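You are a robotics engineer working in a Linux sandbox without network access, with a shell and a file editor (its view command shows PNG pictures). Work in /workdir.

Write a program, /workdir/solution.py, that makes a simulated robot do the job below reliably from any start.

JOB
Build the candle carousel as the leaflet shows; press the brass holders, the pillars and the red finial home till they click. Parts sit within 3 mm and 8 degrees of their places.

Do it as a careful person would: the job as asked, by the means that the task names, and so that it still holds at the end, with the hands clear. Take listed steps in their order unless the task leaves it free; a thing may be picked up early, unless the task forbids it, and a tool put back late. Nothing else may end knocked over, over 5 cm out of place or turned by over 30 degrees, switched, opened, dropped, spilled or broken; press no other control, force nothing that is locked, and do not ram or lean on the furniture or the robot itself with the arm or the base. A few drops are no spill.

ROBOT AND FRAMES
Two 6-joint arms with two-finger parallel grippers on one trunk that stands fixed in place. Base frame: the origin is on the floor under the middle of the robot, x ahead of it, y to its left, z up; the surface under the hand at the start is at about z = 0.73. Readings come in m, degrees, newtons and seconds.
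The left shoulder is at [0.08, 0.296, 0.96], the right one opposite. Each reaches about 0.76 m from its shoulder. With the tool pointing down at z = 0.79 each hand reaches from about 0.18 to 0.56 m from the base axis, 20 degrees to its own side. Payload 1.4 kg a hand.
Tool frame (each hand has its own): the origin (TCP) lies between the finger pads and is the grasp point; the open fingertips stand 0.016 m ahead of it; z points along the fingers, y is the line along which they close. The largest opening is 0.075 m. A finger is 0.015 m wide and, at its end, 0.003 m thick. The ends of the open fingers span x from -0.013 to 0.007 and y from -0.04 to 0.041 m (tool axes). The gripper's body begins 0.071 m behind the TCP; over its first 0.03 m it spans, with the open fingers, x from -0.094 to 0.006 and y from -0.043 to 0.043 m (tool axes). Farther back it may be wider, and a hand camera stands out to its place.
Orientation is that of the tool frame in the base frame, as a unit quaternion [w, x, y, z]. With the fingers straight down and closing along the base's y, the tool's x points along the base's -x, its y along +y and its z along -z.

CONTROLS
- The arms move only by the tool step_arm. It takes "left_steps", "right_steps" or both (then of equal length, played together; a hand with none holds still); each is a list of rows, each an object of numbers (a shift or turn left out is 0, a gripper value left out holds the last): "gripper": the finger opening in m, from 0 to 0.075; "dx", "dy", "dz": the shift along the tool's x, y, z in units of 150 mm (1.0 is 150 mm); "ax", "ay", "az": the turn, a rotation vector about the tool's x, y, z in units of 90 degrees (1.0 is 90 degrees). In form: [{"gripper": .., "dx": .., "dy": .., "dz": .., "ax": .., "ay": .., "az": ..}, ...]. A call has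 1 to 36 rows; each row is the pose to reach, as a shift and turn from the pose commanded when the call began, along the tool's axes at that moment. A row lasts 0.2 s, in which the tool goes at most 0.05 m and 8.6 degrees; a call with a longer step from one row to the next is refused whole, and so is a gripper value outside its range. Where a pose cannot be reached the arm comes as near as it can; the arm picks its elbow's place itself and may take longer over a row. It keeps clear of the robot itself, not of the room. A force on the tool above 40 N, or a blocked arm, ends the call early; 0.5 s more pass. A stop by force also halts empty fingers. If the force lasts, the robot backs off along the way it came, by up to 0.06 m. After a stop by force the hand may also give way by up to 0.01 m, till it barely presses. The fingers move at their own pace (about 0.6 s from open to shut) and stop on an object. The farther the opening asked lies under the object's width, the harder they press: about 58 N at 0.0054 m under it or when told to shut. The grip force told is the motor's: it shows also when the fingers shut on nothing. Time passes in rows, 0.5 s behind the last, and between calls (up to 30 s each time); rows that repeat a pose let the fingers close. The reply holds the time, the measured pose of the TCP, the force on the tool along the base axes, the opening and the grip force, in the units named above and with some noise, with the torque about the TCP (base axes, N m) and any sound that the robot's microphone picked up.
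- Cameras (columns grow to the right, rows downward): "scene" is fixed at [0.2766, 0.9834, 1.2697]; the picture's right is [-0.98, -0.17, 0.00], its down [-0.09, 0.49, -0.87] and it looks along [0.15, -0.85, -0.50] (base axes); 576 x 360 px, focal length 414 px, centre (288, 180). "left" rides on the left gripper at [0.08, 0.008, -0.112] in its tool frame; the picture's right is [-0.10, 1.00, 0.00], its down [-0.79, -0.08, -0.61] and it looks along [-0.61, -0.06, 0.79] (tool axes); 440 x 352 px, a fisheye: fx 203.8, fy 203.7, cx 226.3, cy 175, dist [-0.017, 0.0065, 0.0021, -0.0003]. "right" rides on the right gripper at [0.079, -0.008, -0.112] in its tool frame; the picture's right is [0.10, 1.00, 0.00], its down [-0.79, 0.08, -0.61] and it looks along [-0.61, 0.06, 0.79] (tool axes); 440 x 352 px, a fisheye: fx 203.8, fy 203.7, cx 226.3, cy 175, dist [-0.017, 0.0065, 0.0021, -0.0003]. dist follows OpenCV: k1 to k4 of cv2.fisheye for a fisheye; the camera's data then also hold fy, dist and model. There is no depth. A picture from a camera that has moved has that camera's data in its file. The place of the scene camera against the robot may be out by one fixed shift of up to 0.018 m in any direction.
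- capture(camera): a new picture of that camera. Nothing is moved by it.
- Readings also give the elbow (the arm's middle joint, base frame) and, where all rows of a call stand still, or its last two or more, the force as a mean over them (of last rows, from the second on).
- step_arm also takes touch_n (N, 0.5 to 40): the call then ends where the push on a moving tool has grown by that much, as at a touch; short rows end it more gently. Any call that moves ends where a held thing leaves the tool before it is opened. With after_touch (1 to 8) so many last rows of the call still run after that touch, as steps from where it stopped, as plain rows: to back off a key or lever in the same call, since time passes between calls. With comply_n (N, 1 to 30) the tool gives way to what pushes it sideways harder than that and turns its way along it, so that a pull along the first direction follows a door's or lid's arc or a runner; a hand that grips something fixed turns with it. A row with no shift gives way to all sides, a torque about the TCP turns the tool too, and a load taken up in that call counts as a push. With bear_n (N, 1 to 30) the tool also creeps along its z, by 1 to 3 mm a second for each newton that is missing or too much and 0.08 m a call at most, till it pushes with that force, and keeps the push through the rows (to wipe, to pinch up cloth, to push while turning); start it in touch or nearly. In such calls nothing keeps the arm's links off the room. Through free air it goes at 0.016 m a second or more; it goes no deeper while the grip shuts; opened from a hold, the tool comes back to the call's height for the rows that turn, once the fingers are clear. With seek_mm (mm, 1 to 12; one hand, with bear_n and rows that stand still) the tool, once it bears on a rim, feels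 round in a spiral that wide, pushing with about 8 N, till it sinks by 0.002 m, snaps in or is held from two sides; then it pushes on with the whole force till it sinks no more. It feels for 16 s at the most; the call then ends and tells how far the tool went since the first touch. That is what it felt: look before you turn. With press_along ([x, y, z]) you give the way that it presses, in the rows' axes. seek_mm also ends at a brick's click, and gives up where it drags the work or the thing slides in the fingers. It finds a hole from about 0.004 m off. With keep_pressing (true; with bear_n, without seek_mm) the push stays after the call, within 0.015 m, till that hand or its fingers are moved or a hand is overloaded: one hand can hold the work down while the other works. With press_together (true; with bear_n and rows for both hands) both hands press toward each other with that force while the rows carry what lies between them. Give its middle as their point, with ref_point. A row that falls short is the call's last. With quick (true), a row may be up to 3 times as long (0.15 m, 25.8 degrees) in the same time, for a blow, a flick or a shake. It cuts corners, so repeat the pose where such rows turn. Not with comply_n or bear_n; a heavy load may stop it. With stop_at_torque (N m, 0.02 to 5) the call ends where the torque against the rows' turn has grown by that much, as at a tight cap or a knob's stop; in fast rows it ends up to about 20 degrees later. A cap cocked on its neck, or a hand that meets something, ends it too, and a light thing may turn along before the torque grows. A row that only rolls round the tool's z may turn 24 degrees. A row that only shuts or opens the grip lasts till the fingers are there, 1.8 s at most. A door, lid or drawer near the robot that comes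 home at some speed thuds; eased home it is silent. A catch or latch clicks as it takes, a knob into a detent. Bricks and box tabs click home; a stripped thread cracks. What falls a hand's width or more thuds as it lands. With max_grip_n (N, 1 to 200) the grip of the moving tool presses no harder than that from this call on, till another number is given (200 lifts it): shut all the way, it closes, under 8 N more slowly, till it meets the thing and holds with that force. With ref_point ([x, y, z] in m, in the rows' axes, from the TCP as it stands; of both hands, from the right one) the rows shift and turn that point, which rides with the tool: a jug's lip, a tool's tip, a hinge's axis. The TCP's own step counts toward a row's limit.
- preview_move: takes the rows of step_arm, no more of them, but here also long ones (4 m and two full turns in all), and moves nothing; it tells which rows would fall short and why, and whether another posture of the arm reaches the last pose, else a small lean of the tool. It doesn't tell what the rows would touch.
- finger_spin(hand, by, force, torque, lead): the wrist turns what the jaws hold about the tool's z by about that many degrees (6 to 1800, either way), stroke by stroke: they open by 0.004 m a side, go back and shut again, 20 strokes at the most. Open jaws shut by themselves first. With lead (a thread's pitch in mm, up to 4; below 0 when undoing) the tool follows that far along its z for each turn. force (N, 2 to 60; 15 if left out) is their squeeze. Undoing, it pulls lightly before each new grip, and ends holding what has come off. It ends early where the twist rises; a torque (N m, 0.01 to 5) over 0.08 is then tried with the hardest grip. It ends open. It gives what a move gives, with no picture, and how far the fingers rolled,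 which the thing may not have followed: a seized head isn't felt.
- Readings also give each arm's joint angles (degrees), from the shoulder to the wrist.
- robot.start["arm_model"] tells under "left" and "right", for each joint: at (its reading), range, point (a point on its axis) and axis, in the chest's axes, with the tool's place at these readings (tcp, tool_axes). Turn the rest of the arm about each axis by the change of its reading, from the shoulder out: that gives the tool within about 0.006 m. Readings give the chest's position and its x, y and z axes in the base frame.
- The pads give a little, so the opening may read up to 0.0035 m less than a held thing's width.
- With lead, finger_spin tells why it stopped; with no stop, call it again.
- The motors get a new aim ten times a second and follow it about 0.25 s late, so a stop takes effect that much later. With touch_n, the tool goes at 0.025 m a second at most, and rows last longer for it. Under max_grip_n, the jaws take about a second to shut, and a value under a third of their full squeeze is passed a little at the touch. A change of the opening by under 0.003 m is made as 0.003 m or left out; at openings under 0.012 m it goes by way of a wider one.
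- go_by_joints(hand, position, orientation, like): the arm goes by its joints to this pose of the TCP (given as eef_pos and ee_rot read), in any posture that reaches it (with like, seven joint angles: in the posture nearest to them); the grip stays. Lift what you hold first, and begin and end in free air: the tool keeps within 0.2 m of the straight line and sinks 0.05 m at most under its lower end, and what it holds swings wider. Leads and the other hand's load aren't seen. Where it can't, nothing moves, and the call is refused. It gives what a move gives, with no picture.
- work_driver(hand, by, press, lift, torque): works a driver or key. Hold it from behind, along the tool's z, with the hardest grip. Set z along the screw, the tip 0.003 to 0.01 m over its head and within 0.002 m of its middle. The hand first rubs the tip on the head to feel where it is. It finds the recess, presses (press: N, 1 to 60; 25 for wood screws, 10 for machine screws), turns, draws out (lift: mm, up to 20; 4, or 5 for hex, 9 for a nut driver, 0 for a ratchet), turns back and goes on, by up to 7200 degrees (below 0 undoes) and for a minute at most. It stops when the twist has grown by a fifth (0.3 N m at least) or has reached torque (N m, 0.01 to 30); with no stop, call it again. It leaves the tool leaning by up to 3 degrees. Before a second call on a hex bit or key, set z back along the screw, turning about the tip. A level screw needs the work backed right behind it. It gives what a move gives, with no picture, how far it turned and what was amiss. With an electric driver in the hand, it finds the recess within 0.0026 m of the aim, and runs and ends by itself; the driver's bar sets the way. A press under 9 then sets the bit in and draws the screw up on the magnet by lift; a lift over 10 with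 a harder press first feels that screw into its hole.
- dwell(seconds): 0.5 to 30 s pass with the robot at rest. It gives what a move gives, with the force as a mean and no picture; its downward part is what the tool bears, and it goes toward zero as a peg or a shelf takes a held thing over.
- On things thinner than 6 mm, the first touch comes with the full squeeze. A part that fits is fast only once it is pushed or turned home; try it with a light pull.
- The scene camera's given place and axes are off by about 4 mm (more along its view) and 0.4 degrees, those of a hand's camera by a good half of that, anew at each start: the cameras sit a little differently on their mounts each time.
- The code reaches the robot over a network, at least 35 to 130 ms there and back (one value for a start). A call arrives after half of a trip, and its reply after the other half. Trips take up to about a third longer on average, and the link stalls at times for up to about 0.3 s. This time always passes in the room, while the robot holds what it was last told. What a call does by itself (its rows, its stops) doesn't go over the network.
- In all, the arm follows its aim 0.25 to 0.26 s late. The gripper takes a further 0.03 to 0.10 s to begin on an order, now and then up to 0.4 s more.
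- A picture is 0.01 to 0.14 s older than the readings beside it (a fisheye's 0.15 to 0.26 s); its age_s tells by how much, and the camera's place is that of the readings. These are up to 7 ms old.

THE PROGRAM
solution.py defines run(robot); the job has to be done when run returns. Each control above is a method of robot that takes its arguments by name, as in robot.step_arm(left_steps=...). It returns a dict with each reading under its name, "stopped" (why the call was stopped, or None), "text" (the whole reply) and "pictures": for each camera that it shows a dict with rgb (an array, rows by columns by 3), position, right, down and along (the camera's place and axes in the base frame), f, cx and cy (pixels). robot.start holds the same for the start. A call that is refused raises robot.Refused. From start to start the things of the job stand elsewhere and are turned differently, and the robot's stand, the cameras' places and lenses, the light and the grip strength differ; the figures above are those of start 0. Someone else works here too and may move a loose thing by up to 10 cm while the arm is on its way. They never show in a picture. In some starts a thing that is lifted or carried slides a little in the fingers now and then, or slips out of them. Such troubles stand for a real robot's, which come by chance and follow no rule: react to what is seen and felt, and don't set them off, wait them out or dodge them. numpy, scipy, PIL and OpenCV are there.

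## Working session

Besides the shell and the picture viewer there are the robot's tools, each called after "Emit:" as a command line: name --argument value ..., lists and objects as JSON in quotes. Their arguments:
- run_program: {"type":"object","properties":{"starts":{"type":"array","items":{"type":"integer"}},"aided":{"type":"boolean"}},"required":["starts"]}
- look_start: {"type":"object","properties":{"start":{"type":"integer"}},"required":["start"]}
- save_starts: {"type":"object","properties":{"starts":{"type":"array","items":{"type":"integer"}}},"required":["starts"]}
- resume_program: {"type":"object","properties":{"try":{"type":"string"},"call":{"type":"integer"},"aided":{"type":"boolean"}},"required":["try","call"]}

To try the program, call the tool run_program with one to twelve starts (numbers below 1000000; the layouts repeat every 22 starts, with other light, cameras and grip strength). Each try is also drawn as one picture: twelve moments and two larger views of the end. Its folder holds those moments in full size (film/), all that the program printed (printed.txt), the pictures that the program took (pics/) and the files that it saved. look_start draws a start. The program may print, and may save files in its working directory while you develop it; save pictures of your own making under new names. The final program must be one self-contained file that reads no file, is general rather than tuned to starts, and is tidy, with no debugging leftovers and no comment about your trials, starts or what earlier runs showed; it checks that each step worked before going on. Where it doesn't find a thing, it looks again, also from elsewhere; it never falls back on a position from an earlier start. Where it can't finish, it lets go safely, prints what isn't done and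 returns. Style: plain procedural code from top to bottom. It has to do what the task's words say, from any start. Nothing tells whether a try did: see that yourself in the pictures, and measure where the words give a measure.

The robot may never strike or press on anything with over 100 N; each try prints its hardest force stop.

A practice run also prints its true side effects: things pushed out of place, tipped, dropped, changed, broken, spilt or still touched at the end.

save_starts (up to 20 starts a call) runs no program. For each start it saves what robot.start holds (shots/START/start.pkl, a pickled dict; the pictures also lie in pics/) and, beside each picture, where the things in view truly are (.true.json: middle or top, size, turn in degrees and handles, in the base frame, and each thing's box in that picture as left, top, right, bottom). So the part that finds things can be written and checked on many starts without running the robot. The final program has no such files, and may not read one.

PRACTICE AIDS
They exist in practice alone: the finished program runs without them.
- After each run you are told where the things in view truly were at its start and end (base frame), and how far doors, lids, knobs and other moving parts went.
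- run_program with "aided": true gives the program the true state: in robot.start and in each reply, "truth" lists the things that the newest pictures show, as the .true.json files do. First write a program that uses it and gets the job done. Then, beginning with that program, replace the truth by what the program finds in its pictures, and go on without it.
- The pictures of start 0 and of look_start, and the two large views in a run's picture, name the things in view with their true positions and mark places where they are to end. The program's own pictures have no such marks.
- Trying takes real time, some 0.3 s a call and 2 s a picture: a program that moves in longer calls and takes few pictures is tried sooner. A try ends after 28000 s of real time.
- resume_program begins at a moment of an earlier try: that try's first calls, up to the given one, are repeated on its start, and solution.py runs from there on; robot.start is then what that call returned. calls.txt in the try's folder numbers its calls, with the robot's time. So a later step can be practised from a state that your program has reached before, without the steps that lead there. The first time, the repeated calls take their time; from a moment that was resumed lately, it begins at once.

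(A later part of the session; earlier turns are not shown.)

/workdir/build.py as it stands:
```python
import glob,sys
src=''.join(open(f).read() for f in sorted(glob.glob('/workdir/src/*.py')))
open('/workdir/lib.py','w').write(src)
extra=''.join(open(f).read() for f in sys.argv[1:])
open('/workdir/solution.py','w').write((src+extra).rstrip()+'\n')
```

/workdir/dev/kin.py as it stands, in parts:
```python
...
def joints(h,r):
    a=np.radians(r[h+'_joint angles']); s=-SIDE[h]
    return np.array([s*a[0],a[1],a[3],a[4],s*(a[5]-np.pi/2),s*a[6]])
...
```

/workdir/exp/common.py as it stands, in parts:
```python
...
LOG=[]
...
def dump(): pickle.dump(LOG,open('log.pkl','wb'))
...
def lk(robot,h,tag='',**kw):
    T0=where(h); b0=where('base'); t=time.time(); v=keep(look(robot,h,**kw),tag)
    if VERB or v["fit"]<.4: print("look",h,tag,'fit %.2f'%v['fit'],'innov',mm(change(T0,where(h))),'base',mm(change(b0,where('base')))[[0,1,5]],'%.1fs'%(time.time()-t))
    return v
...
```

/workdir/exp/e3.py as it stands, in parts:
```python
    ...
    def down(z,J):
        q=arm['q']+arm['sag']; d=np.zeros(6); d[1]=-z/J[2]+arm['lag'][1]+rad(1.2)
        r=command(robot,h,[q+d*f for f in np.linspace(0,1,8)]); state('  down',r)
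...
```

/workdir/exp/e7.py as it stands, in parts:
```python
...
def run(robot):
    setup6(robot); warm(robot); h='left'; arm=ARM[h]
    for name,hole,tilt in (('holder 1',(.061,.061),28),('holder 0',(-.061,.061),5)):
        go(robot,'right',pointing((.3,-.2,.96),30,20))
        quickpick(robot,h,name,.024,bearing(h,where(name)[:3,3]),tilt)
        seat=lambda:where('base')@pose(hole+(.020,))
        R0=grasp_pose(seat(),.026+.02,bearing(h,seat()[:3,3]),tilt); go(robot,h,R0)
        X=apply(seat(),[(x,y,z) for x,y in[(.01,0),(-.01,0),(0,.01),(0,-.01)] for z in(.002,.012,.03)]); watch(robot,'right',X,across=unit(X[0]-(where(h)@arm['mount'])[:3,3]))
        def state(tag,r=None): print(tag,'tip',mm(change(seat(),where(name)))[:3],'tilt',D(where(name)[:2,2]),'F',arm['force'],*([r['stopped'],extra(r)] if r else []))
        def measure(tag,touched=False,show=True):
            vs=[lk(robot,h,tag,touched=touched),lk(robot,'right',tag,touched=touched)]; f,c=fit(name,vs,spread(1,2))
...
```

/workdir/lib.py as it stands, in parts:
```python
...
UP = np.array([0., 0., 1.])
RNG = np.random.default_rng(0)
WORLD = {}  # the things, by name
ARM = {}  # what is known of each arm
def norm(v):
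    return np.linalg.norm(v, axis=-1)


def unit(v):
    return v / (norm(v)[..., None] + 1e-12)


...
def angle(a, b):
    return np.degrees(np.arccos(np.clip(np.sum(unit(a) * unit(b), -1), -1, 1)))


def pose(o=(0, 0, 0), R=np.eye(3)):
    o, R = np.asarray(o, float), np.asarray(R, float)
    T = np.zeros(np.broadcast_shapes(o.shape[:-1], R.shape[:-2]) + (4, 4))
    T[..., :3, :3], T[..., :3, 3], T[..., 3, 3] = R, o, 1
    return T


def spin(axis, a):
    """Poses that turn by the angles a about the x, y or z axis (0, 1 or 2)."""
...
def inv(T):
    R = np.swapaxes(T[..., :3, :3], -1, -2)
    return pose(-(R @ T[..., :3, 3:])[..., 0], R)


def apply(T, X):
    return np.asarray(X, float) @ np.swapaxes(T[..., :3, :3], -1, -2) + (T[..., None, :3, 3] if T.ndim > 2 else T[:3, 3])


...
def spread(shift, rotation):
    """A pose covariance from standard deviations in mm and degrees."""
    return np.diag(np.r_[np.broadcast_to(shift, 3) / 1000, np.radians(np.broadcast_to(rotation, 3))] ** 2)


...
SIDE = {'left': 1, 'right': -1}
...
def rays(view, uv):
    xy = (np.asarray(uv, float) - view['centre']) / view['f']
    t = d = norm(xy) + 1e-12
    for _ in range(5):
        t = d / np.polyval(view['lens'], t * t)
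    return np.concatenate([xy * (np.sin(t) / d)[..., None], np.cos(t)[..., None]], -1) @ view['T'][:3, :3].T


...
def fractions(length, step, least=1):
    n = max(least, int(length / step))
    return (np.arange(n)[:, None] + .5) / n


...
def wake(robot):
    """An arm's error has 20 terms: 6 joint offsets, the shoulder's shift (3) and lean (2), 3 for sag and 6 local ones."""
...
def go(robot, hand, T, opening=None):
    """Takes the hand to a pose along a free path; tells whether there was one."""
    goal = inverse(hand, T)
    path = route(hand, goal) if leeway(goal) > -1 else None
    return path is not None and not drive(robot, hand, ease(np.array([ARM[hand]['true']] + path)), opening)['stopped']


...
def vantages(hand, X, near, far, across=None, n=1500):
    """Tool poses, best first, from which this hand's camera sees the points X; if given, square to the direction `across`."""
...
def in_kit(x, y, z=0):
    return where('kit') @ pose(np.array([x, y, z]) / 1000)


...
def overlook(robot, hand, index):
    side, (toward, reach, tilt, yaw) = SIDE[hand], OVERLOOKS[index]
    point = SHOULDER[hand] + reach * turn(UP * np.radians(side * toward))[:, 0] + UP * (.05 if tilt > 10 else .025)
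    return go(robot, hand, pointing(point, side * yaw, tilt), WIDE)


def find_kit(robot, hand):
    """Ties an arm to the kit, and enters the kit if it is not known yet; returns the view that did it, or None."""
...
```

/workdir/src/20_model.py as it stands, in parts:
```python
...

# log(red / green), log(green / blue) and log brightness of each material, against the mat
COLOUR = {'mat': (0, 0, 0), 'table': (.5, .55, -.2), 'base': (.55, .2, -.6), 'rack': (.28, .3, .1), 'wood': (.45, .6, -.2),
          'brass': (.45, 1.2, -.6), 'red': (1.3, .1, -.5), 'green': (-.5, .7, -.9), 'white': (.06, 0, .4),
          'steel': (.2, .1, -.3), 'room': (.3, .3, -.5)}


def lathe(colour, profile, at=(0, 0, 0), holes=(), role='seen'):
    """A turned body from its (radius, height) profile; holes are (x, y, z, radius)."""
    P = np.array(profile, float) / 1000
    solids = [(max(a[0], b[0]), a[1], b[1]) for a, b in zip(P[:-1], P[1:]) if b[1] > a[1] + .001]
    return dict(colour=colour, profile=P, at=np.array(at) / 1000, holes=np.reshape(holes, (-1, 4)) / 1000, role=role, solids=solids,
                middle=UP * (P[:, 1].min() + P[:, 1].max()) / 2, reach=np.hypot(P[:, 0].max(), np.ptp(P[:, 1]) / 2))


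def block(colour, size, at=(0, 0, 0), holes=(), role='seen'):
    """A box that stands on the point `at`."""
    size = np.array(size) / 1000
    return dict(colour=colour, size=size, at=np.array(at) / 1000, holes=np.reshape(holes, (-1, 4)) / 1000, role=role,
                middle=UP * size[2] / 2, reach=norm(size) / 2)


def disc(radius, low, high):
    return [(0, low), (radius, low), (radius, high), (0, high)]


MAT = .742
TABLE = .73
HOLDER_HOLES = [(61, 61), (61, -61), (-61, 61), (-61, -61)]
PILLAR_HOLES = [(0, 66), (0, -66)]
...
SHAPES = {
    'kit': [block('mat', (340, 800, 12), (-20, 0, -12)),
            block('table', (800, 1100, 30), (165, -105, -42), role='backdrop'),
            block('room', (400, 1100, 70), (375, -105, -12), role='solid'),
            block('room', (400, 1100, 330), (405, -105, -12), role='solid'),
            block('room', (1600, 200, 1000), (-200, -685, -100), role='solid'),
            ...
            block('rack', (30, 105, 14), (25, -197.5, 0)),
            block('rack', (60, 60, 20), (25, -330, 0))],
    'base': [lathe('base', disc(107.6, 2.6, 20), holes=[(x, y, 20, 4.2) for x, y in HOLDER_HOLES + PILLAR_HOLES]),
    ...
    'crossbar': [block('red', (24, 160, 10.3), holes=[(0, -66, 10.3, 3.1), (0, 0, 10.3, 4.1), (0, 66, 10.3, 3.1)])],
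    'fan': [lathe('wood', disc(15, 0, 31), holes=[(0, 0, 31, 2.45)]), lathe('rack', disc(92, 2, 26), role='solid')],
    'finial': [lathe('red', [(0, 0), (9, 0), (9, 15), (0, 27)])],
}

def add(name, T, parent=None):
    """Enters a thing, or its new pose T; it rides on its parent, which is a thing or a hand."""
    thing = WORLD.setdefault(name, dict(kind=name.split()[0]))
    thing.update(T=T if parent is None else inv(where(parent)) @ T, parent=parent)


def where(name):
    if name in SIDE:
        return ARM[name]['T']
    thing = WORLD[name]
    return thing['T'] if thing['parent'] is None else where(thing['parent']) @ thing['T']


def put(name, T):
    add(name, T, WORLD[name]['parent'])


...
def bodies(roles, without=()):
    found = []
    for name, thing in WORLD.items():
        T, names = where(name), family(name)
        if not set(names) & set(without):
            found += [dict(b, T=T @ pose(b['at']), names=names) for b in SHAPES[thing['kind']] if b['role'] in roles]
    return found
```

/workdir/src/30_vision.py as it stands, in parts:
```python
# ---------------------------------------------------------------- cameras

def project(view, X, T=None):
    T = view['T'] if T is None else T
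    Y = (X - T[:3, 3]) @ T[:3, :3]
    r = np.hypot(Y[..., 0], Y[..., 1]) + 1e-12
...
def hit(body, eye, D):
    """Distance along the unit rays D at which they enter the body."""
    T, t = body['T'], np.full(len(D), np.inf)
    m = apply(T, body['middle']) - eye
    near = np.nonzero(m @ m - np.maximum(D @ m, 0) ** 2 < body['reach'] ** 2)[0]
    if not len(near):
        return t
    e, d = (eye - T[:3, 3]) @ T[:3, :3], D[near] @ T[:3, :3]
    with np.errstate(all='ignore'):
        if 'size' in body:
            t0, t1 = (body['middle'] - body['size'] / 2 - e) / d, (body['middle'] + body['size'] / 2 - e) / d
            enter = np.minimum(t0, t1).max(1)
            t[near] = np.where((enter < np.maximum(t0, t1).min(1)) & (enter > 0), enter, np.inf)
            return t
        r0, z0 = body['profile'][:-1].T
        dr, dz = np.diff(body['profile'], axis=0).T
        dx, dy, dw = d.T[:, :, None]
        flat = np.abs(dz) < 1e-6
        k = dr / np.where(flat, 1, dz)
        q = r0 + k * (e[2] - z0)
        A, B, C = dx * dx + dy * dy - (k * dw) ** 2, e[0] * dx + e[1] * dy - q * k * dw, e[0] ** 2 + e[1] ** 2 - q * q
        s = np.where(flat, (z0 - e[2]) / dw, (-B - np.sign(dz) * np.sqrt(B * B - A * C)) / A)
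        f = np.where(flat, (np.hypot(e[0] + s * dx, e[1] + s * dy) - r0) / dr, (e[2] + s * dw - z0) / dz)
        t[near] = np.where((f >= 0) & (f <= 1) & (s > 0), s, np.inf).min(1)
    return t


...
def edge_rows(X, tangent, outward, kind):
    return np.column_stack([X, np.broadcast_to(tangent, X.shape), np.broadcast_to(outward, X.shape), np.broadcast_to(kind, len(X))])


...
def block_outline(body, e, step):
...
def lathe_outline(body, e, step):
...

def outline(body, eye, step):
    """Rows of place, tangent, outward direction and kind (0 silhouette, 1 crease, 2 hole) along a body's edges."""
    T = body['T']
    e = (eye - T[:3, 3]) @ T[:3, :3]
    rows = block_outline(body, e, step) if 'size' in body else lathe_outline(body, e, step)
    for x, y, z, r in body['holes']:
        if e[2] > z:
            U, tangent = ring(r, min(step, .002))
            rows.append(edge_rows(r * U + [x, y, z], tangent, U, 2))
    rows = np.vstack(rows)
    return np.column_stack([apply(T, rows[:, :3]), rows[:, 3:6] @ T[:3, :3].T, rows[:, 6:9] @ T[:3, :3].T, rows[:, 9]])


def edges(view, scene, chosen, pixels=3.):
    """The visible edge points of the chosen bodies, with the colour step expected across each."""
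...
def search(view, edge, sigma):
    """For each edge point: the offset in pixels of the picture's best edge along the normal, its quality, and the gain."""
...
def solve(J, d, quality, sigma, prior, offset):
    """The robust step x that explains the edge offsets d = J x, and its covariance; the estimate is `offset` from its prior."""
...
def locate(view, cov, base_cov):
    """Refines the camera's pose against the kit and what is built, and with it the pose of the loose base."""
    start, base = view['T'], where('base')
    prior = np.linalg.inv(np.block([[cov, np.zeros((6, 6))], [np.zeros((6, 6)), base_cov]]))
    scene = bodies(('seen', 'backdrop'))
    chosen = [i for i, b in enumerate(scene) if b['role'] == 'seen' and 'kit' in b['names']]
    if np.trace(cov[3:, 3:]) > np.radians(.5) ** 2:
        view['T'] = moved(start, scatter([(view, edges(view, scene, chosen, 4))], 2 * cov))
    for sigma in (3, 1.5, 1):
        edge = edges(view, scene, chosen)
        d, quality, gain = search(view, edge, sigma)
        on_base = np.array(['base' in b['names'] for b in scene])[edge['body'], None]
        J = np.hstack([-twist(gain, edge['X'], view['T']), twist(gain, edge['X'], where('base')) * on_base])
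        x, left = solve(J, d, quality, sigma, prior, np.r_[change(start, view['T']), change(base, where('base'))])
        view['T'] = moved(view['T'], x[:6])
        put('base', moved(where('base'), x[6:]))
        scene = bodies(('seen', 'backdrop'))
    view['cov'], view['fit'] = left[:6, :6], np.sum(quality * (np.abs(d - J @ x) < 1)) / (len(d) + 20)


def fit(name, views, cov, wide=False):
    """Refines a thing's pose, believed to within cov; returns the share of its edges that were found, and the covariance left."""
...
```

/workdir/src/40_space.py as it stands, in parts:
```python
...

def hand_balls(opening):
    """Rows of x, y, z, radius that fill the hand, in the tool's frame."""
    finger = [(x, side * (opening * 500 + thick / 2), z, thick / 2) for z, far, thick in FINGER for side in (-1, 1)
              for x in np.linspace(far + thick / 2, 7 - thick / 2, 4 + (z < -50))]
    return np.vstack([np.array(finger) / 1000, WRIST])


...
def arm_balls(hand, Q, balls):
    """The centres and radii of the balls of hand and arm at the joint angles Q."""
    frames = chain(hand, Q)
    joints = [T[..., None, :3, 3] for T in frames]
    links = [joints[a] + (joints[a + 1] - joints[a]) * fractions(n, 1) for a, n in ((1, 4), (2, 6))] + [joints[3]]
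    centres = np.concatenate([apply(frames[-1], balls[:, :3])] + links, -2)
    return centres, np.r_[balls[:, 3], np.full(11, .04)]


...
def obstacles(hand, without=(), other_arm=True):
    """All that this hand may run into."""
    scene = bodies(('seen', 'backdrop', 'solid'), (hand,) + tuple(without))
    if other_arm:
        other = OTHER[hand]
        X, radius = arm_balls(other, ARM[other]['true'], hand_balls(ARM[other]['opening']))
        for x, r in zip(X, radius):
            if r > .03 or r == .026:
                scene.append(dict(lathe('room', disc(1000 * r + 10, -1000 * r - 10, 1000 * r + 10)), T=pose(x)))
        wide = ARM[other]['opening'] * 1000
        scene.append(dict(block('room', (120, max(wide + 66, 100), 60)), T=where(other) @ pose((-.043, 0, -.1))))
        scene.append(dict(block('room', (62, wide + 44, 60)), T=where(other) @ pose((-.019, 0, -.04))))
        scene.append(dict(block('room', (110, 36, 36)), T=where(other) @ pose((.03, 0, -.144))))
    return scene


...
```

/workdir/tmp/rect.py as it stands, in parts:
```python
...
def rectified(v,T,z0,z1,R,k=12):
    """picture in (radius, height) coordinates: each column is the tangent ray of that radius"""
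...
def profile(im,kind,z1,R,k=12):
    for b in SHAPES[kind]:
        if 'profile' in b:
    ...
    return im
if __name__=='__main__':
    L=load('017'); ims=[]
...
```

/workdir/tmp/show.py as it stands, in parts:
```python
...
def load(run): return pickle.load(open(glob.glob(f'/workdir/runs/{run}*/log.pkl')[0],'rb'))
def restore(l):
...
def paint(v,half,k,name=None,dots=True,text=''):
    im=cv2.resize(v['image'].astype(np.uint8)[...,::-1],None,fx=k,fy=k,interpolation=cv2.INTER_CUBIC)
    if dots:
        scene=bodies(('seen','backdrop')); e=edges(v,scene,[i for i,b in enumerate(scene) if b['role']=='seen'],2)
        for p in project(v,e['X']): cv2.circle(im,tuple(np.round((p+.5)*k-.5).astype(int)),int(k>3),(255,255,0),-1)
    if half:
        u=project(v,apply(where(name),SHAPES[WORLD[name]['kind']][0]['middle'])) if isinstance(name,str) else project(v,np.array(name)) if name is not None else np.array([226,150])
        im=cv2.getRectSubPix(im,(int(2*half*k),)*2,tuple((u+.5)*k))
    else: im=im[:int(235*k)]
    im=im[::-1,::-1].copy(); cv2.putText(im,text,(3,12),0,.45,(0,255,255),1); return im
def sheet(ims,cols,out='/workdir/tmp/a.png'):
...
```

View /workdir/tmp/a.png

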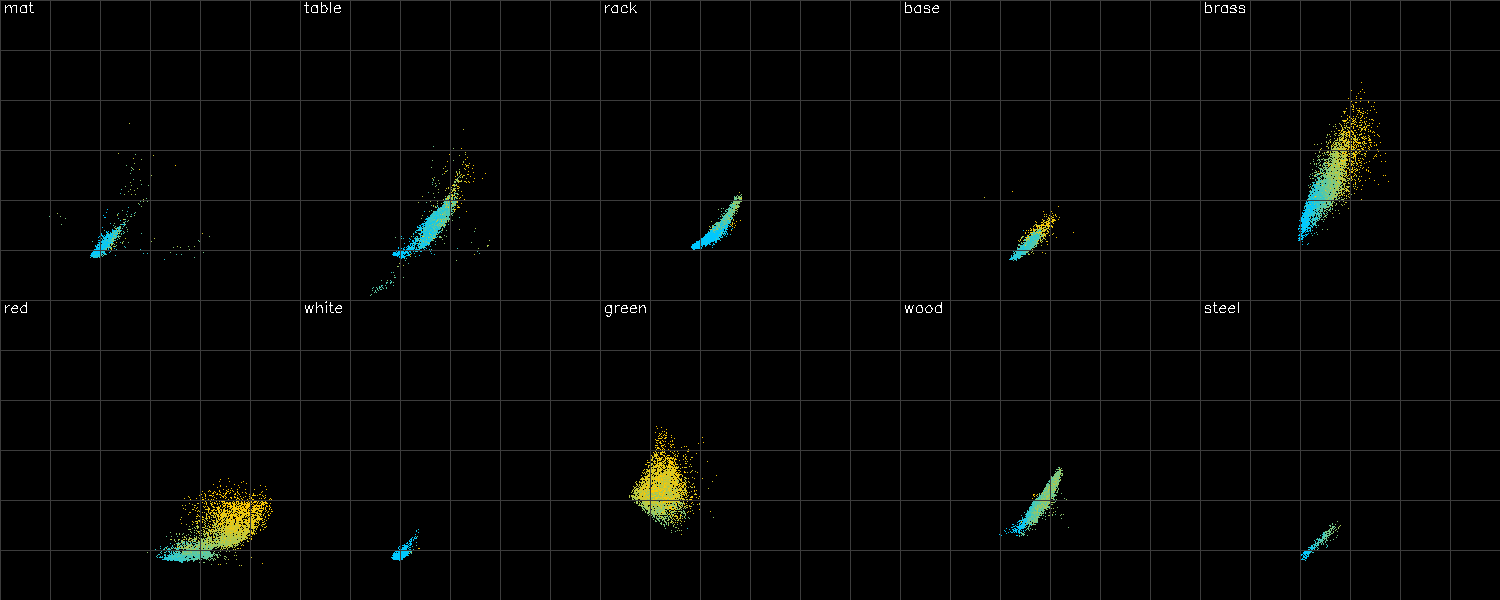

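```bash
cd /workdir && cat > exp/e8.py <<'EOF'
def run(robot):
    wake(robot)
    for h in SIDE: find_kit(robot,h)
    add('turntable',in_kit(25,-330,2),'kit'); add('fan',in_kit(62,350))
    for i,(x,y) in enumerate(((-184,-365),(-179,21))): add(f'fir {i}',in_kit(x,y))
    v=lk(robot,'right',bare=True); overlook(robot,'right',2); v=lk(robot,'right',bare=True)
    red=(v['colours'][...,0]-v['colours'][...,1]>.7)&(v['mask']>0); y,x=np.nonzero(red); d=rays(v,np.stack([x,y],1)); e=v['T'][:3,3]
    P=apply(inv(where('kit')),e+d*((MAT+.01-e[2])/d[:,2])[:,None]); P=P[(P[:,1]<-.36)&(P[:,0]>-.1)&(P[:,0]<0)]; c=apply(where('kit'),np.median(P,0)); print(np.median(P,0))
    for h,c,near,far in (('right',c,.11,.15),('left',apply(where('fan'),[0,0,.02]),.15,.2),('right',apply(where('crossbar'),[0,0,0]),.14,.2)):
        used=[]
        for T in vantages(h,c+RNG.standard_normal((4,3))*.004,near,far,n=20000):
            d=unit(c-(T@ARM[h]['mount'])[:3,3])
            if any(angle(d,u)<28 for u in used): continue
            if go(robot,h,T): used.append(d); v=lk(robot,h,'close'); LOG[-1]['at']=c
            if len(used)==4: break
    dump()
EOF
python - <<'EOF'
p='/workdir/src/40_space.py'; s=open(p).read()
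s=s.replace("links = [joints[a] + (joints[a + 1] - joints[a]) * fractions(n, 1) for a, n in ((1, 4), (2, 6))] + [joints[3]]",
"links = [joints[a] + (joints[a + 1] - joints[a]) * np.linspace(start, 1, n)[:, None] for a, start, n in ((1, .4, 4), (2, .15, 7))]")
s=s.replace("""    scene = bodies(('seen', 'backdrop', 'solid'), (hand,) + tuple(without))
""","""    scene = bodies(('seen', 'backdrop', 'solid'), (hand,) + tuple(without))
    scene += [dict(body, T=pose(body['at'] + ARM[hand]['error'][6:9])) for body in TRUNK]
""")
s=s.replace("""

def hand_balls(""","""TRUNK = [block('room', (400, 850, 76), (-45, 0, 775)), lathe('room', disc(50, 0, 700), (0, 0, 850))]
TRUNK += [lathe('room', disc(40, 0, 130), (60, y, 850)) for y in (-300, 300)]


def hand_balls(""",1)
open(p,'w').write(s)
EOF
python build.py exp/common.py exp/e8.py; sed -n 1,14p src/40_space.py
```

```text
# ---------------------------------------------------------------- room to move

# height along the tool, x of the finger's far edge and its thickness (mm)
FINGER = [(14.5, -6, 3), (10, -10.5, 4.5), (4, -14, 6), (-3, -19.5, 7.2), (-11, -25, 9.4), (-20, -31, 12), (-31, -41, 16), (-45, -55, 20), (-59, -94, 24)]
WRIST = np.array([(x, y, -81, 12) for x in (-84, -62, -42, -22, 0) for y in (-34, -12, 12, 34)] + [(-44, 0, z, 33) for z in (-110, -135, -160, -185)]
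                 + [(-88, 0, -166, 35), (89, 0, -124, 26)] + [(x, 0, -126, 11) for x in (-5, 10, 25, 40, 55)]) / 1000
TRUNK = [block('room', (400, 850, 76), (-45, 0, 775)), lathe('room', disc(50, 0, 700), (0, 0, 850))]
TRUNK += [lathe('room', disc(40, 0, 130), (60, y, 850)) for y in (-300, 300)]


def hand_balls(opening):
    """Rows of x, y, z, radius that fill the hand, in the tool's frame."""
    finger = [(x, side * (opening * 500 + thick / 2), z, thick / 2) for z, far, thick in FINGER for side in (-1, 1)
              for x in np.linspace(far + thick / 2, 7 - thick / 2, 4 + (z < -50))]
```

Emit:
run_program --starts '[10]'

```text
start 10: the program ran to its end; ended at 117 s after 50 calls; force stops 0; side effects: none; picture: runs/021_start10/film.png
truly, at the start (base frame, m): carousel base middle [0.525, 0.02, 0.757], turned -90.0 degrees; small candle middle [0.38, -0.15, 0.774], turned -90.0 degrees; small candle middle [0.38, -0.21, 0.774], turned -90.0 degrees; small candle middle [0.38, -0.27, 0.774], turned -90.0 degrees; small candle middle [0.38, -0.33, 0.774], turned -90.0 degrees; white turntable middle [0.55, -0.31, 0.837], turned -90.0 degrees; wooden fir middle [0.346, 0.041, 0.772], turned -118.0 degrees; wooden fir middle [0.341, -0.345, 0.772], turned -37.0 degrees; wooden fir middle [0.517, -0.238, 0.753], turned 53.0 degrees; red crossbar middle [0.643, -0.22, 0.759], turned -90.0 degrees; fan wheel middle [0.588, 0.37, 0.757], turned 172.0 degrees; turned pillar middle [0.55, -0.145, 0.815], turned -90.0 degrees; turned pillar middle [0.55, -0.21, 0.815], turned -90.0 degrees; brass candle holder middle [0.426, 0.346, 0.755], turned -86.0 degrees; brass candle holder middle [0.339, 0.102, 0.756], turned 134.0 degrees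; brass candle holder middle [0.353, 0.227, 0.755], turned 110.0 degrees
truly, at the end (base frame, m): carousel base middle [0.525, 0.02, 0.757], turned -90.0 degrees; small candle middle [0.38, -0.27, 0.774], turned -90.0 degrees; small candle middle [0.38, -0.33, 0.774], turned -90.0 degrees; white turntable middle [0.55, -0.31, 0.837], turned -90.0 degrees; wooden fir middle [0.346, 0.041, 0.772], turned -118.0 degrees; wooden fir middle [0.341, -0.345, 0.772], turned -37.0 degrees; wooden fir middle [0.517, -0.238, 0.753], turned 53.0 degrees; red crossbar middle [0.643, -0.22, 0.759], turned -90.0 degrees; fan wheel middle [0.588, 0.37, 0.757], turned 172.0 degrees; turned pillar middle [0.55, -0.145, 0.815], turned -90.0 degrees; turned pillar middle [0.55, -0.21, 0.815], turned -90.0 degrees; brass candle holder middle [0.426, 0.346, 0.755], turned -86.0 degrees; brass candle holder middle [0.339, 0.102, 0.756], turned 134.0 degrees; brass candle holder middle [0.353, 0.227, 0.755], turned 110.0 degrees; red finial middle [0.467, -0.352, 0.752], turned 23.0 degrees; carousel leaflet middle [0.807, 0.015, 0.863], turned -94.0 degrees
[-0.06 -0.38  0.01]
look left close fit 0.25 innov [ 2.01 -1.64  0.01 -0.04  0.04 -0.13] base [0. 0. 0.] 1.4s
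look left close fit 0.14 innov [-0.03  0.08  0.    0.03 -0.07  0.06] base [0. 0. 0.] 1.3s
```

```bash
cd /workdir && cat > tmp/s3.py <<'EOF'
import sys; sys.path.insert(0,'/workdir/tmp')
from show import *
L=load('021'); ims=[]
for i,l in enumerate(L):
    if 'at' in l: v=restore(l); ims.append(paint(v,*((36,6) if len(ims)<4 else (135,1.6)),name=l['at'],dots=False,text='%d %.2f'%(i,v['fit'])))
sheet(ims,4)
EOF
python tmp/s3.py
```

```text
(no output)
```

View /workdir/tmp/a.png

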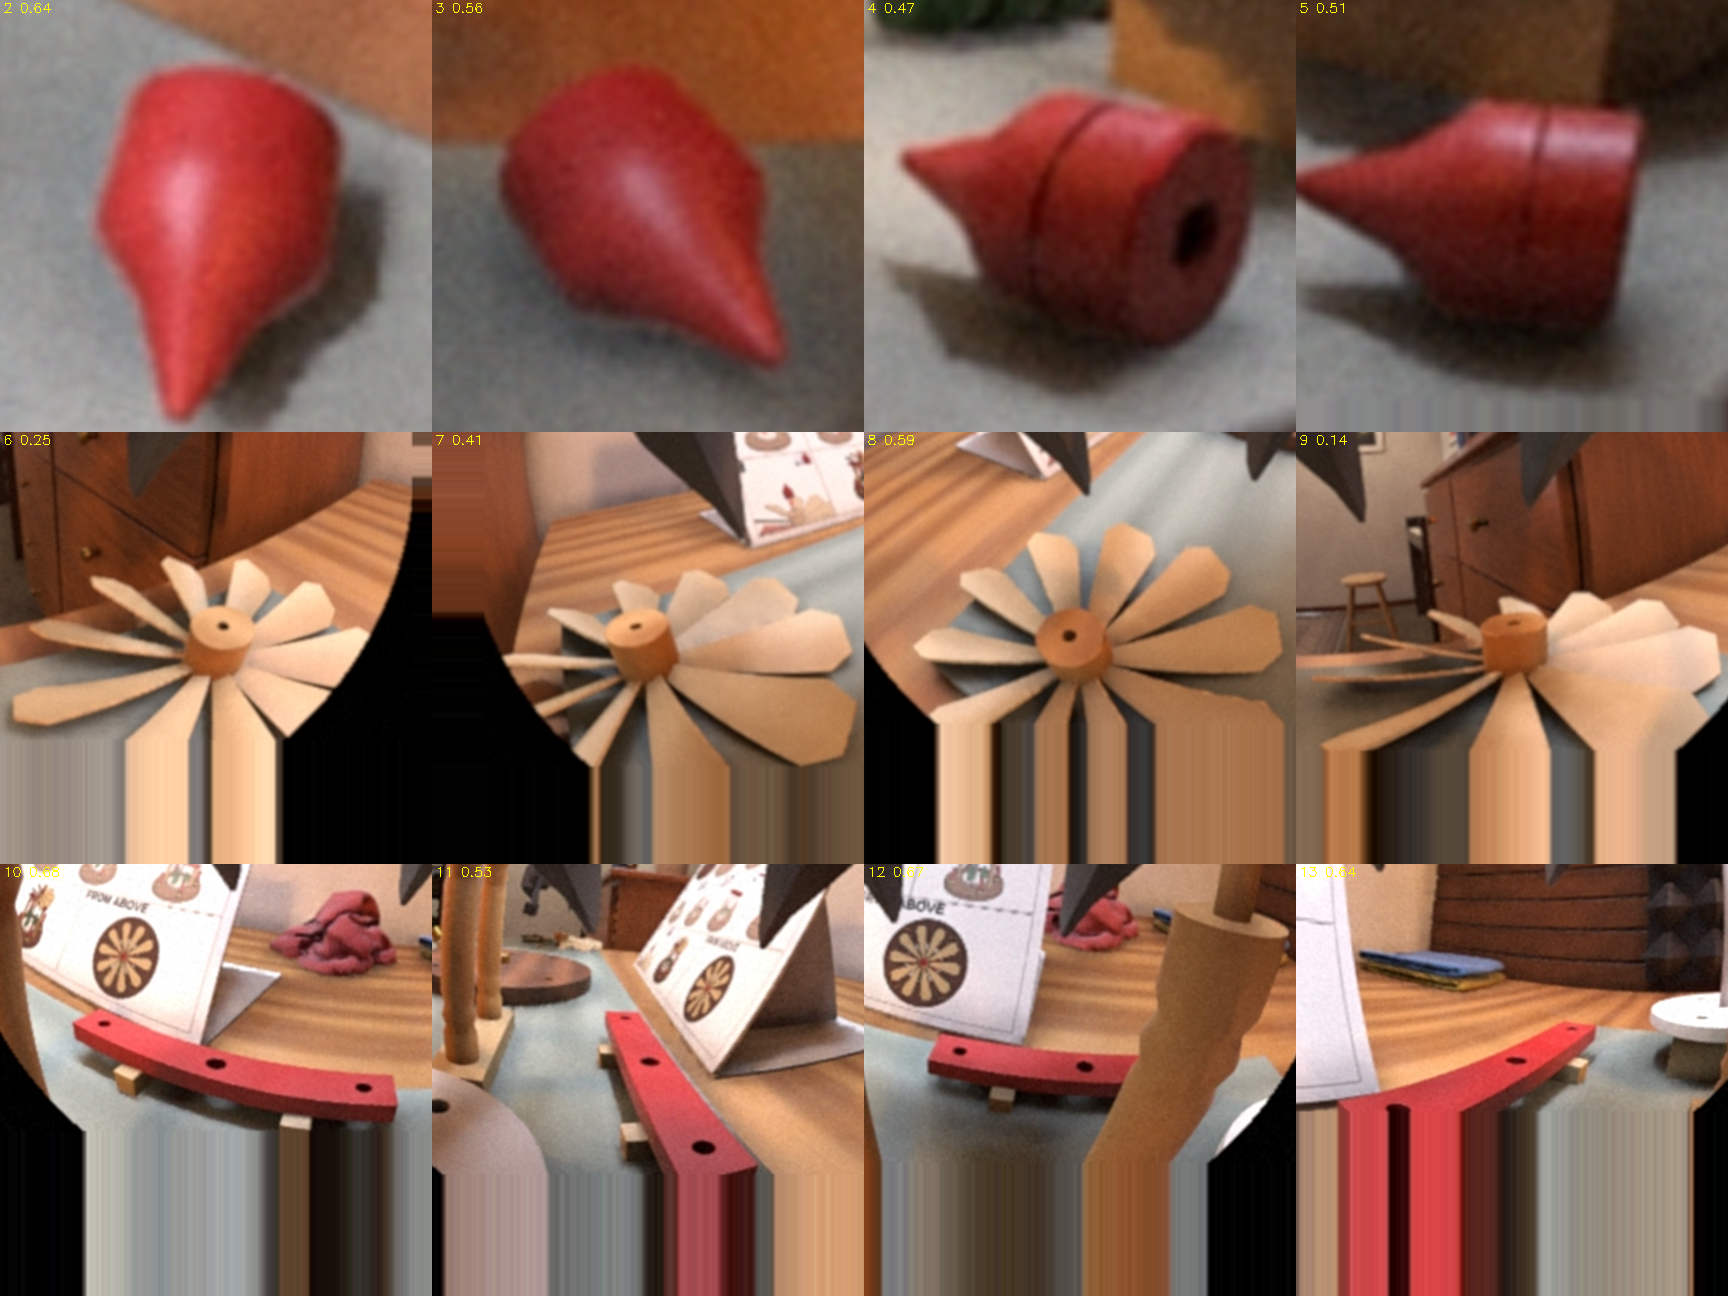

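```bash
cd /workdir && python - <<'EOF'
p='/workdir/src/20_model.py'; s=open(p).read()
a=s.index("# log(red"); b=s.index("def disc(")
s=s[:a]+'''# log(red / green), log(green / blue) and log brightness of each material, against the mat
COLOUR = {'mat': (0, 0, 0), 'table': (.38, .3, -.3), 'base': (.33, .08, -.35), 'rack': (.18, .18, .05), 'wood': (.44, .5, -.5),
          'brass': (.32, .8, -.65), 'red': (1.2, .14, -.9), 'green': (-.4, .6, -1), 'white': (-.02, -.05, .3),
          'steel': (.17, .06, -.3), 'room': (.3, .2, -.8)}


def lathe(colour, profile, at=(0, 0, 0), holes=(), role='seen'):
    """A turned body from its (radius, height) profile; holes are (x, y, z, radius)."""
    P = np.array(profile, float) / 1000
    solids = [(max(a[0], b[0]), a[1], b[1]) for a, b in zip(P[:-1], P[1:]) if b[1] > a[1] + .001]
    return dict(colour=colour, profile=P, T=pose(np.array(at) / 1000), holes=np.reshape(holes, (-1, 4)) / 1000, role=role, solids=solids,
                middle=UP * (P[:, 1].min() + P[:, 1].max()) / 2, reach=np.hypot(P[:, 0].max(), np.ptp(P[:, 1]) / 2))


def block(colour, size, at=(0, 0, 0), holes=(), role='seen'):
    """A box that stands on the point `at`."""
    size = np.array(size) / 1000
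    return dict(colour=colour, size=size, T=pose(np.array(at) / 1000), holes=np.reshape(holes, (-1, 4)) / 1000, role=role,
                middle=UP * size[2] / 2, reach=norm(size) / 2)


def plate(colour, half, T):
    """A flat convex blade from the corners on its y > 0 side."""
    corners = np.array([(x, -y, 0) for x, y in half] + [(x, y, 0) for x, y in half[::-1]]) / 1000
    return dict(colour=colour, corners=corners, T=T, holes=(), role='thin', middle=corners.mean(0), reach=norm(corners - corners.mean(0)).max())


'''+s[b:]
s=s.replace("""            block('rack', (60, 60, 20), (25, -330, 0))],""","""            block('rack', (60, 60, 20), (25, -330, 0), [(0, 0, 20, 4.7)]),
            block('rack', (40, 10, 12.5), (118, -195, 0)),
            block('rack', (40, 10, 12.5), (118, -285, 0))],""")
s=s.replace("""    'fan': [lathe('wood', disc(15, 0, 31), holes=[(0, 0, 31, 2.45)]), lathe('rack', disc(92, 2, 26), role='solid')],
    'finial': [lathe('red', [(0, 0), (9, 0), (9, 15), (0, 27)])],
""","""    'fan': [lathe('wood', disc(15, 0, 31), holes=[(0, 0, 31, 2.45)]), lathe('rack', disc(92, 0, 22), role='solid')]
    + [plate('rack', [(14, 4), (84, 18), (92, 10)], spin(2, a) @ pose(UP * .011) @ spin(0, .56)) for a in np.radians(range(0, 360, 36))],
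    'finial': [lathe('red', [(0, 0), (10.5, 0), (10.5, 16), (5, 22), (1, 35), (0, 35)])],
""")
s=s.replace("dict(b, T=T @ pose(b['at']), names=names)","dict(b, T=T @ b['T'], names=names)")
open(p,'w').write(s)
p='/workdir/src/40_space.py'; s=open(p).read()
s=s.replace("dict(body, T=pose(body['at'] + ARM[hand]['error'][6:9]))","dict(body, T=pose(ARM[hand]['error'][6:9]) @ body['T'])")
open(p,'w').write(s)
p='/workdir/src/30_vision.py'; s=open(p).read()
s=s.replace("""        r0, z0 = body['profile'][:-1].T
""","""        if 'corners' in body:
            s, C = -e[2] / d[:, 2], body['corners']
            inward = np.cross(UP, np.roll(C, -1, 0) - C)
            t[near] = np.where((s > 0) & ((e + s[:, None] * d) @ inward.T > (C * inward).sum(1)).all(1), s, np.inf)
            return t
        r0, z0 = body['profile'][:-1].T
""")
s=s.replace("""def outline(body, eye, step):""","""def plate_outline(body, e, step):
    C = body['corners']
    return [edge_rows(a + d * fractions(norm(d), 2 * step), unit(d), np.cross(d, UP), 0) for a, d in zip(C[:-1], np.diff(C, axis=0))]


def outline(body, eye, step):""")
s=s.replace("rows = block_outline(body, e, step) if 'size' in body else lathe_outline(body, e, step)","rows = (block_outline if 'size' in body else lathe_outline if 'profile' in body else plate_outline)(body, e, step)")
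s=s.replace("bodies(('seen', 'backdrop'))","bodies(VISIBLE)").replace("if b['role'] == 'seen' and 'kit' in b['names']","if b['role'] != 'backdrop' and 'kit' in b['names']")
s=s.replace("# ---------------------------------------------------------------- cameras\n","# ---------------------------------------------------------------- cameras\n\nVISIBLE = ('seen', 'thin', 'backdrop')\n\n")
open(p,'w').write(s)
EOF
sed -i "s/scene=bodies(('seen','backdrop')); e=edges(v,scene,\[i for i,b in enumerate(scene) if b\['role'\]=='seen'\],2)/scene=bodies(VISIBLE); e=edges(v,scene,[i for i,b in enumerate(scene) if b['role']!='backdrop'],2)/" tmp/show.py
python build.py; cat > tmp/s4.py <<'EOF'
import sys; sys.path.insert(0,'/workdir/tmp')
from rect import *
L=load('021'); ims=[]
V={i:restore(L[i]) for i in range(2,14)}
# fan
def setfan(p):
    SHAPES['fan']=[lathe('wood',disc(p[0],0,p[1]),holes=[(0,0,p[1],2.45)])]+[plate('rack',[(14,p[2]),(p[3],p[4]),(p[5],p[6])],spin(2,a)@pose(UP*p[7]/1000)@spin(0,p[8]/100)) for a in np.radians(range(0,360,36))]
best=(0,)
for sg in(1,-1):
  for yaw in range(0,36,4):
    p=np.array([15,31,4,84,18,92,10,11,56.*sg]); setfan(p); add('fan',in_kit(62.5,350)@spin(2,np.radians(yaw)),'kit')
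    f=fit('fan',[V[7],V[8]],spread((2,2,.1),(.1,.1,2)))[0]
    if f>best[0]: best=(f,p,where('fan'))
f,p,T=best; print(f,p); put('fan',T)
for it in range(8):
    setfan(p)
    for i in (6,7,8,9): locate(V[i],spread(2,.5),spread(.01,.01))
    f=fit('fan',[V[i] for i in(6,7,8,9)],spread((1,1,.01),(.01,.01,2)))[0]
    Js,ds,qs=[],[],[]
    for i in (6,7,8,9):
        setfan(p); sc=bodies(VISIBLE); e=edges(V[i],sc,[k for k,b in enumerate(sc) if b['names'][0]=='fan'],2); d,q,g=search(V[i],e,2 if it<4 else 1); J=[]
        for k in range(len(p)):
            setfan(p+np.eye(len(p))[k]*.3); sc=bodies(VISIBLE); e2=edges(V[i],sc,[k for k,b in enumerate(sc) if b['names'][0]=='fan'],2)
            n=((e['X'][:,None]-e2['X'][None])**2).sum(2).argmin(1); J.append(np.clip(((e2['X'][n]-e['X'])*g).sum(1)/.3,-3,3))
        Js.append(np.array(J).T); ds.append(d); qs.append(q)
    x,_=solve(np.vstack(Js),np.concatenate(ds),np.concatenate(qs),1.5,np.eye(len(p))*.3,np.zeros(len(p))); p=p+x
print(f,p.round(2),[V[i]['fit'] for i in(6,7,8,9)]); setfan(p)
for i in (7,8,10,11): ims.append(paint(V[i],135,1.6,name=L[i]['at']))
# finial
c=L[2]['at']; best=(0,)
for yaw in range(0,360,20):
    add('finial',pose((c[0],c[1],MAT+.0105))@spin(2,np.radians(yaw))@spin(1,np.pi/2)@pose(-UP*.013))
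    f=fit('finial',[V[i] for i in(2,3,4,5)],spread((3,3,.3),(3,3,8)),True)[0]
    if f>best[0]: best=(f,where('finial'))
put('finial',best[1]); print(best[0],best[1].round(3))
for i in (2,3,4,5): ims.append(profile(rectified(V[i],where('finial'),-4,50,27,8),'finial',50,27,8))
sheet(ims,4)
EOF
python tmp/s4.py
```

```text
0.34546283085364493 [15. 31.  4. 84. 18. 92. 10. 11. 56.]
0.5408187878177583 [15.   30.92  4.58 81.14 17.15 93.11 10.23 11.01 42.19] [np.float64(0.5504831887575385), np.float64(0.4599966208081158), np.float64(0.6206587755389368), np.float64(0.4814590776627671)]
0.2842674091254505 [[ 0.013 -0.954 -0.3    0.486]
 [-0.034 -0.3    0.953 -0.385]
 [-0.999 -0.002 -0.037  0.752]
 [ 0.     0.     0.     1.   ]]
```

View /workdir/tmp/a.png

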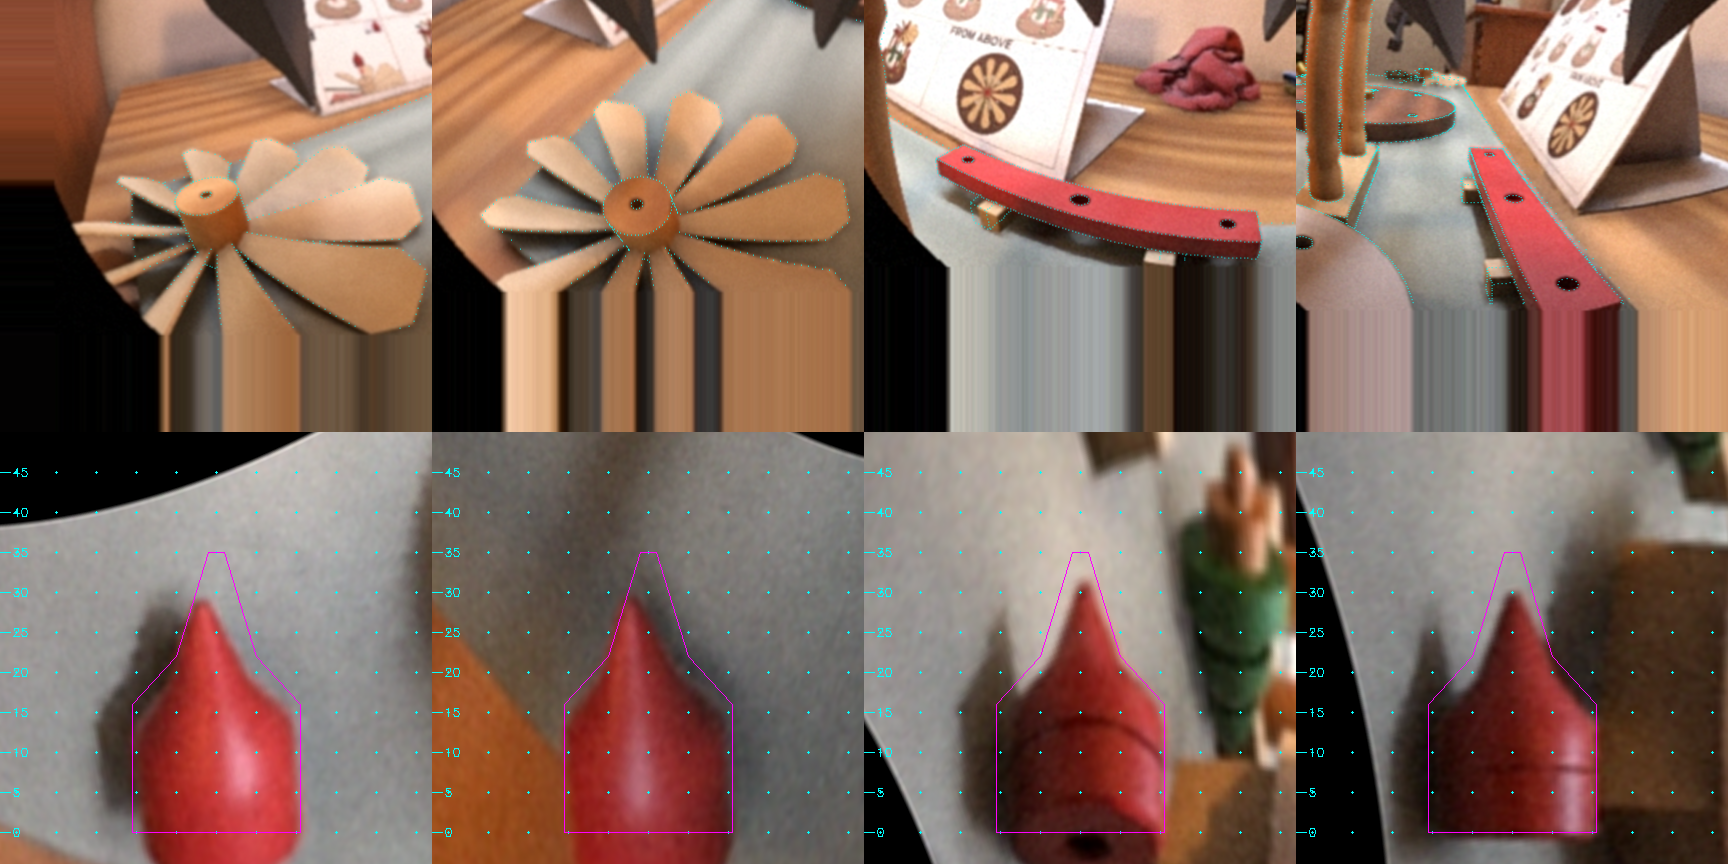

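```bash
cd /workdir && python - <<'EOF'
p='/workdir/src/20_model.py'; s=open(p).read()
s=s.replace("[(14, 4), (84, 18), (92, 10)], spin(2, a) @ pose(UP * .011) @ spin(0, .56)","[(14, 4.6), (81.1, 17.1), (93, 10.2)], spin(2, a) @ pose(UP * .011) @ spin(0, .422)")
s=s.replace("holes=[(0, 0, 31, 2.45)]), lathe('rack', disc(92, 0, 22), role='solid')]","holes=[(0, 0, 31, 2.45), (0, 0, 0, 2.45)]), lathe('rack', disc(93, 3, 19), role='solid')]")
s=s.replace("block('rack', (40, 10, 12.5)","block('rack', (44, 10, 12.5)")
s=s.replace("holes are (x, y, z, radius).","holes are (x, y, z, radius), and those at z = 0 face down.")
open(p,'w').write(s)
p='/workdir/src/30_vision.py'; s=open(p).read()
s=s.replace("        if e[2] > z:\n","        if (e[2] > z) == (z > 0):\n")
open(p,'w').write(s)
EOF
python build.py; cat > tmp/shape.py <<'EOF'
import sys; sys.path.insert(0,'/workdir/tmp')
from rect import *
def shapefit(setter,p,cases,its=7,prior=.3):
    """cases: (log entry, views, name, cov)"""
    p=np.array(p,float); poses={}
    for it in range(its):
        Js,ds,qs,fs=[],[],[],[]
        for c,(l,views,name,cov) in enumerate(cases):
            restore(l); setter(p)
            if c in poses: add(name,poses[c],WORLD[name]['parent'] if name in WORLD else None)
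            elif 'T' in l: add(name,l['T'])
            fs.append(fit(name,views,cov,it==0)[0]); poses[c]=where(name)
            for v in views:
                def E(p): setter(p); sc=bodies(VISIBLE); return edges(v,sc,[k for k,b in enumerate(sc) if b['names'][0]==name],1)
                e=E(p); d,q,g=search(v,e,2 if it<3 else 1); J=[]
                if not len(d): continue
                for k in range(len(p)):
                    e2=E(p+np.eye(len(p))[k]*.05); n=((e['X'][:,None]-e2['X'][None])**2).sum(2).argmin(1); j=((e2['X'][n]-e['X'])*g).sum(1)/.05; J.append(j*(np.abs(j)<3))
                Js.append(np.array(J).T); ds.append(d); qs.append(q*np.where(e['kind']==1,.3,1))
        x,cov=solve(np.vstack(Js),np.concatenate(ds),np.concatenate(qs),1.5,np.eye(len(p))*prior,np.zeros(len(p))); p=p+1.3*x
    print(p.round(2),np.sqrt(np.diag(cov)).round(2),np.round(fs,2)); setter(p); return poses
if __name__=='__main__':
    L=load('021'); V=[restore(L[i]) for i in range(2,6)]
    def st(p): SHAPES['finial']=[lathe('red',[(0,0),(p[0],0),(p[1],p[2]),(p[3],p[4]),(.7,p[5]),(0,p[5])],holes=[(0,0,0,p[6])])]
    L[2]['T']=pose((.486,-.385,.752),Rotation.from_matrix([[.013,-.954,-.3],[-.034,-.3,.953],[-.999,-.002,-.037]]).as_matrix())
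    P=shapefit(st,[10,10,14,5,19.5,30,2.3],[(L[2],V,'finial',spread(1,3))]); print(P[0].round(4))
    ims=[profile(rectified(v,P[0],-4,50,27,8),'finial',50,27,8) for v in V]
    def st(p): SHAPES['holder']=[lathe('brass',[(0,0),(2.3,0),(3.9,1.7),(3.9,p[0]),(p[1],p[0]),(p[1],p[2]),(p[3],p[2]),(p[3],p[4]),(p[5],p[4]),(p[5],p[6]),(0,p[6])])]
    cases=[]
    for run,pairs,n in(('015',((7,8),(9,10)),'holder 0'),('015',((20,21),(22,23)),'holder 1'),('019',((-2,-1),(-4,-3)),'holder 0')):
        L=load(run)
        for a,b in pairs: cases.append((L[b],[restore(L[a]),restore(L[b])],n,spread(1,2)))
    P=shapefit(st,[9,15,12,10.8,29,7.6,14],cases)
    for c in (0,2,4): ims.append(profile(rectified(cases[c][1][1],P[c],-4,50,27,8),'holder',50,27,8))
    restore(cases[4][0]); put('holder 0',P[4]); ims.append(paint(cases[4][1][0],27,8,'holder 0'))
    sheet(ims,4)
EOF
python tmp/shape.py
```

```text
[ 9.63  9.93 12.69  5.06 19.2  29.91  2.27] [0.09 0.12 0.31 0.39 0.72 0.24 0.27] [0.68]
[[ 3.600e-03 -9.196e-01 -3.929e-01  4.871e-01]
 [-6.700e-03 -3.929e-01  9.195e-01 -3.855e-01]
 [-1.000e+00 -6.000e-04 -7.600e-03  7.523e-01]
 [ 0.000e+00  0.000e+00  0.000e+00  1.000e+00]]
[ 9.64 14.68 12.32 10.69 27.44  7.93 11.85] [0.15 0.1  0.18 0.1  0.11 0.13 0.69] [0.71 0.74 0.76 0.75 0.75 0.66]
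```

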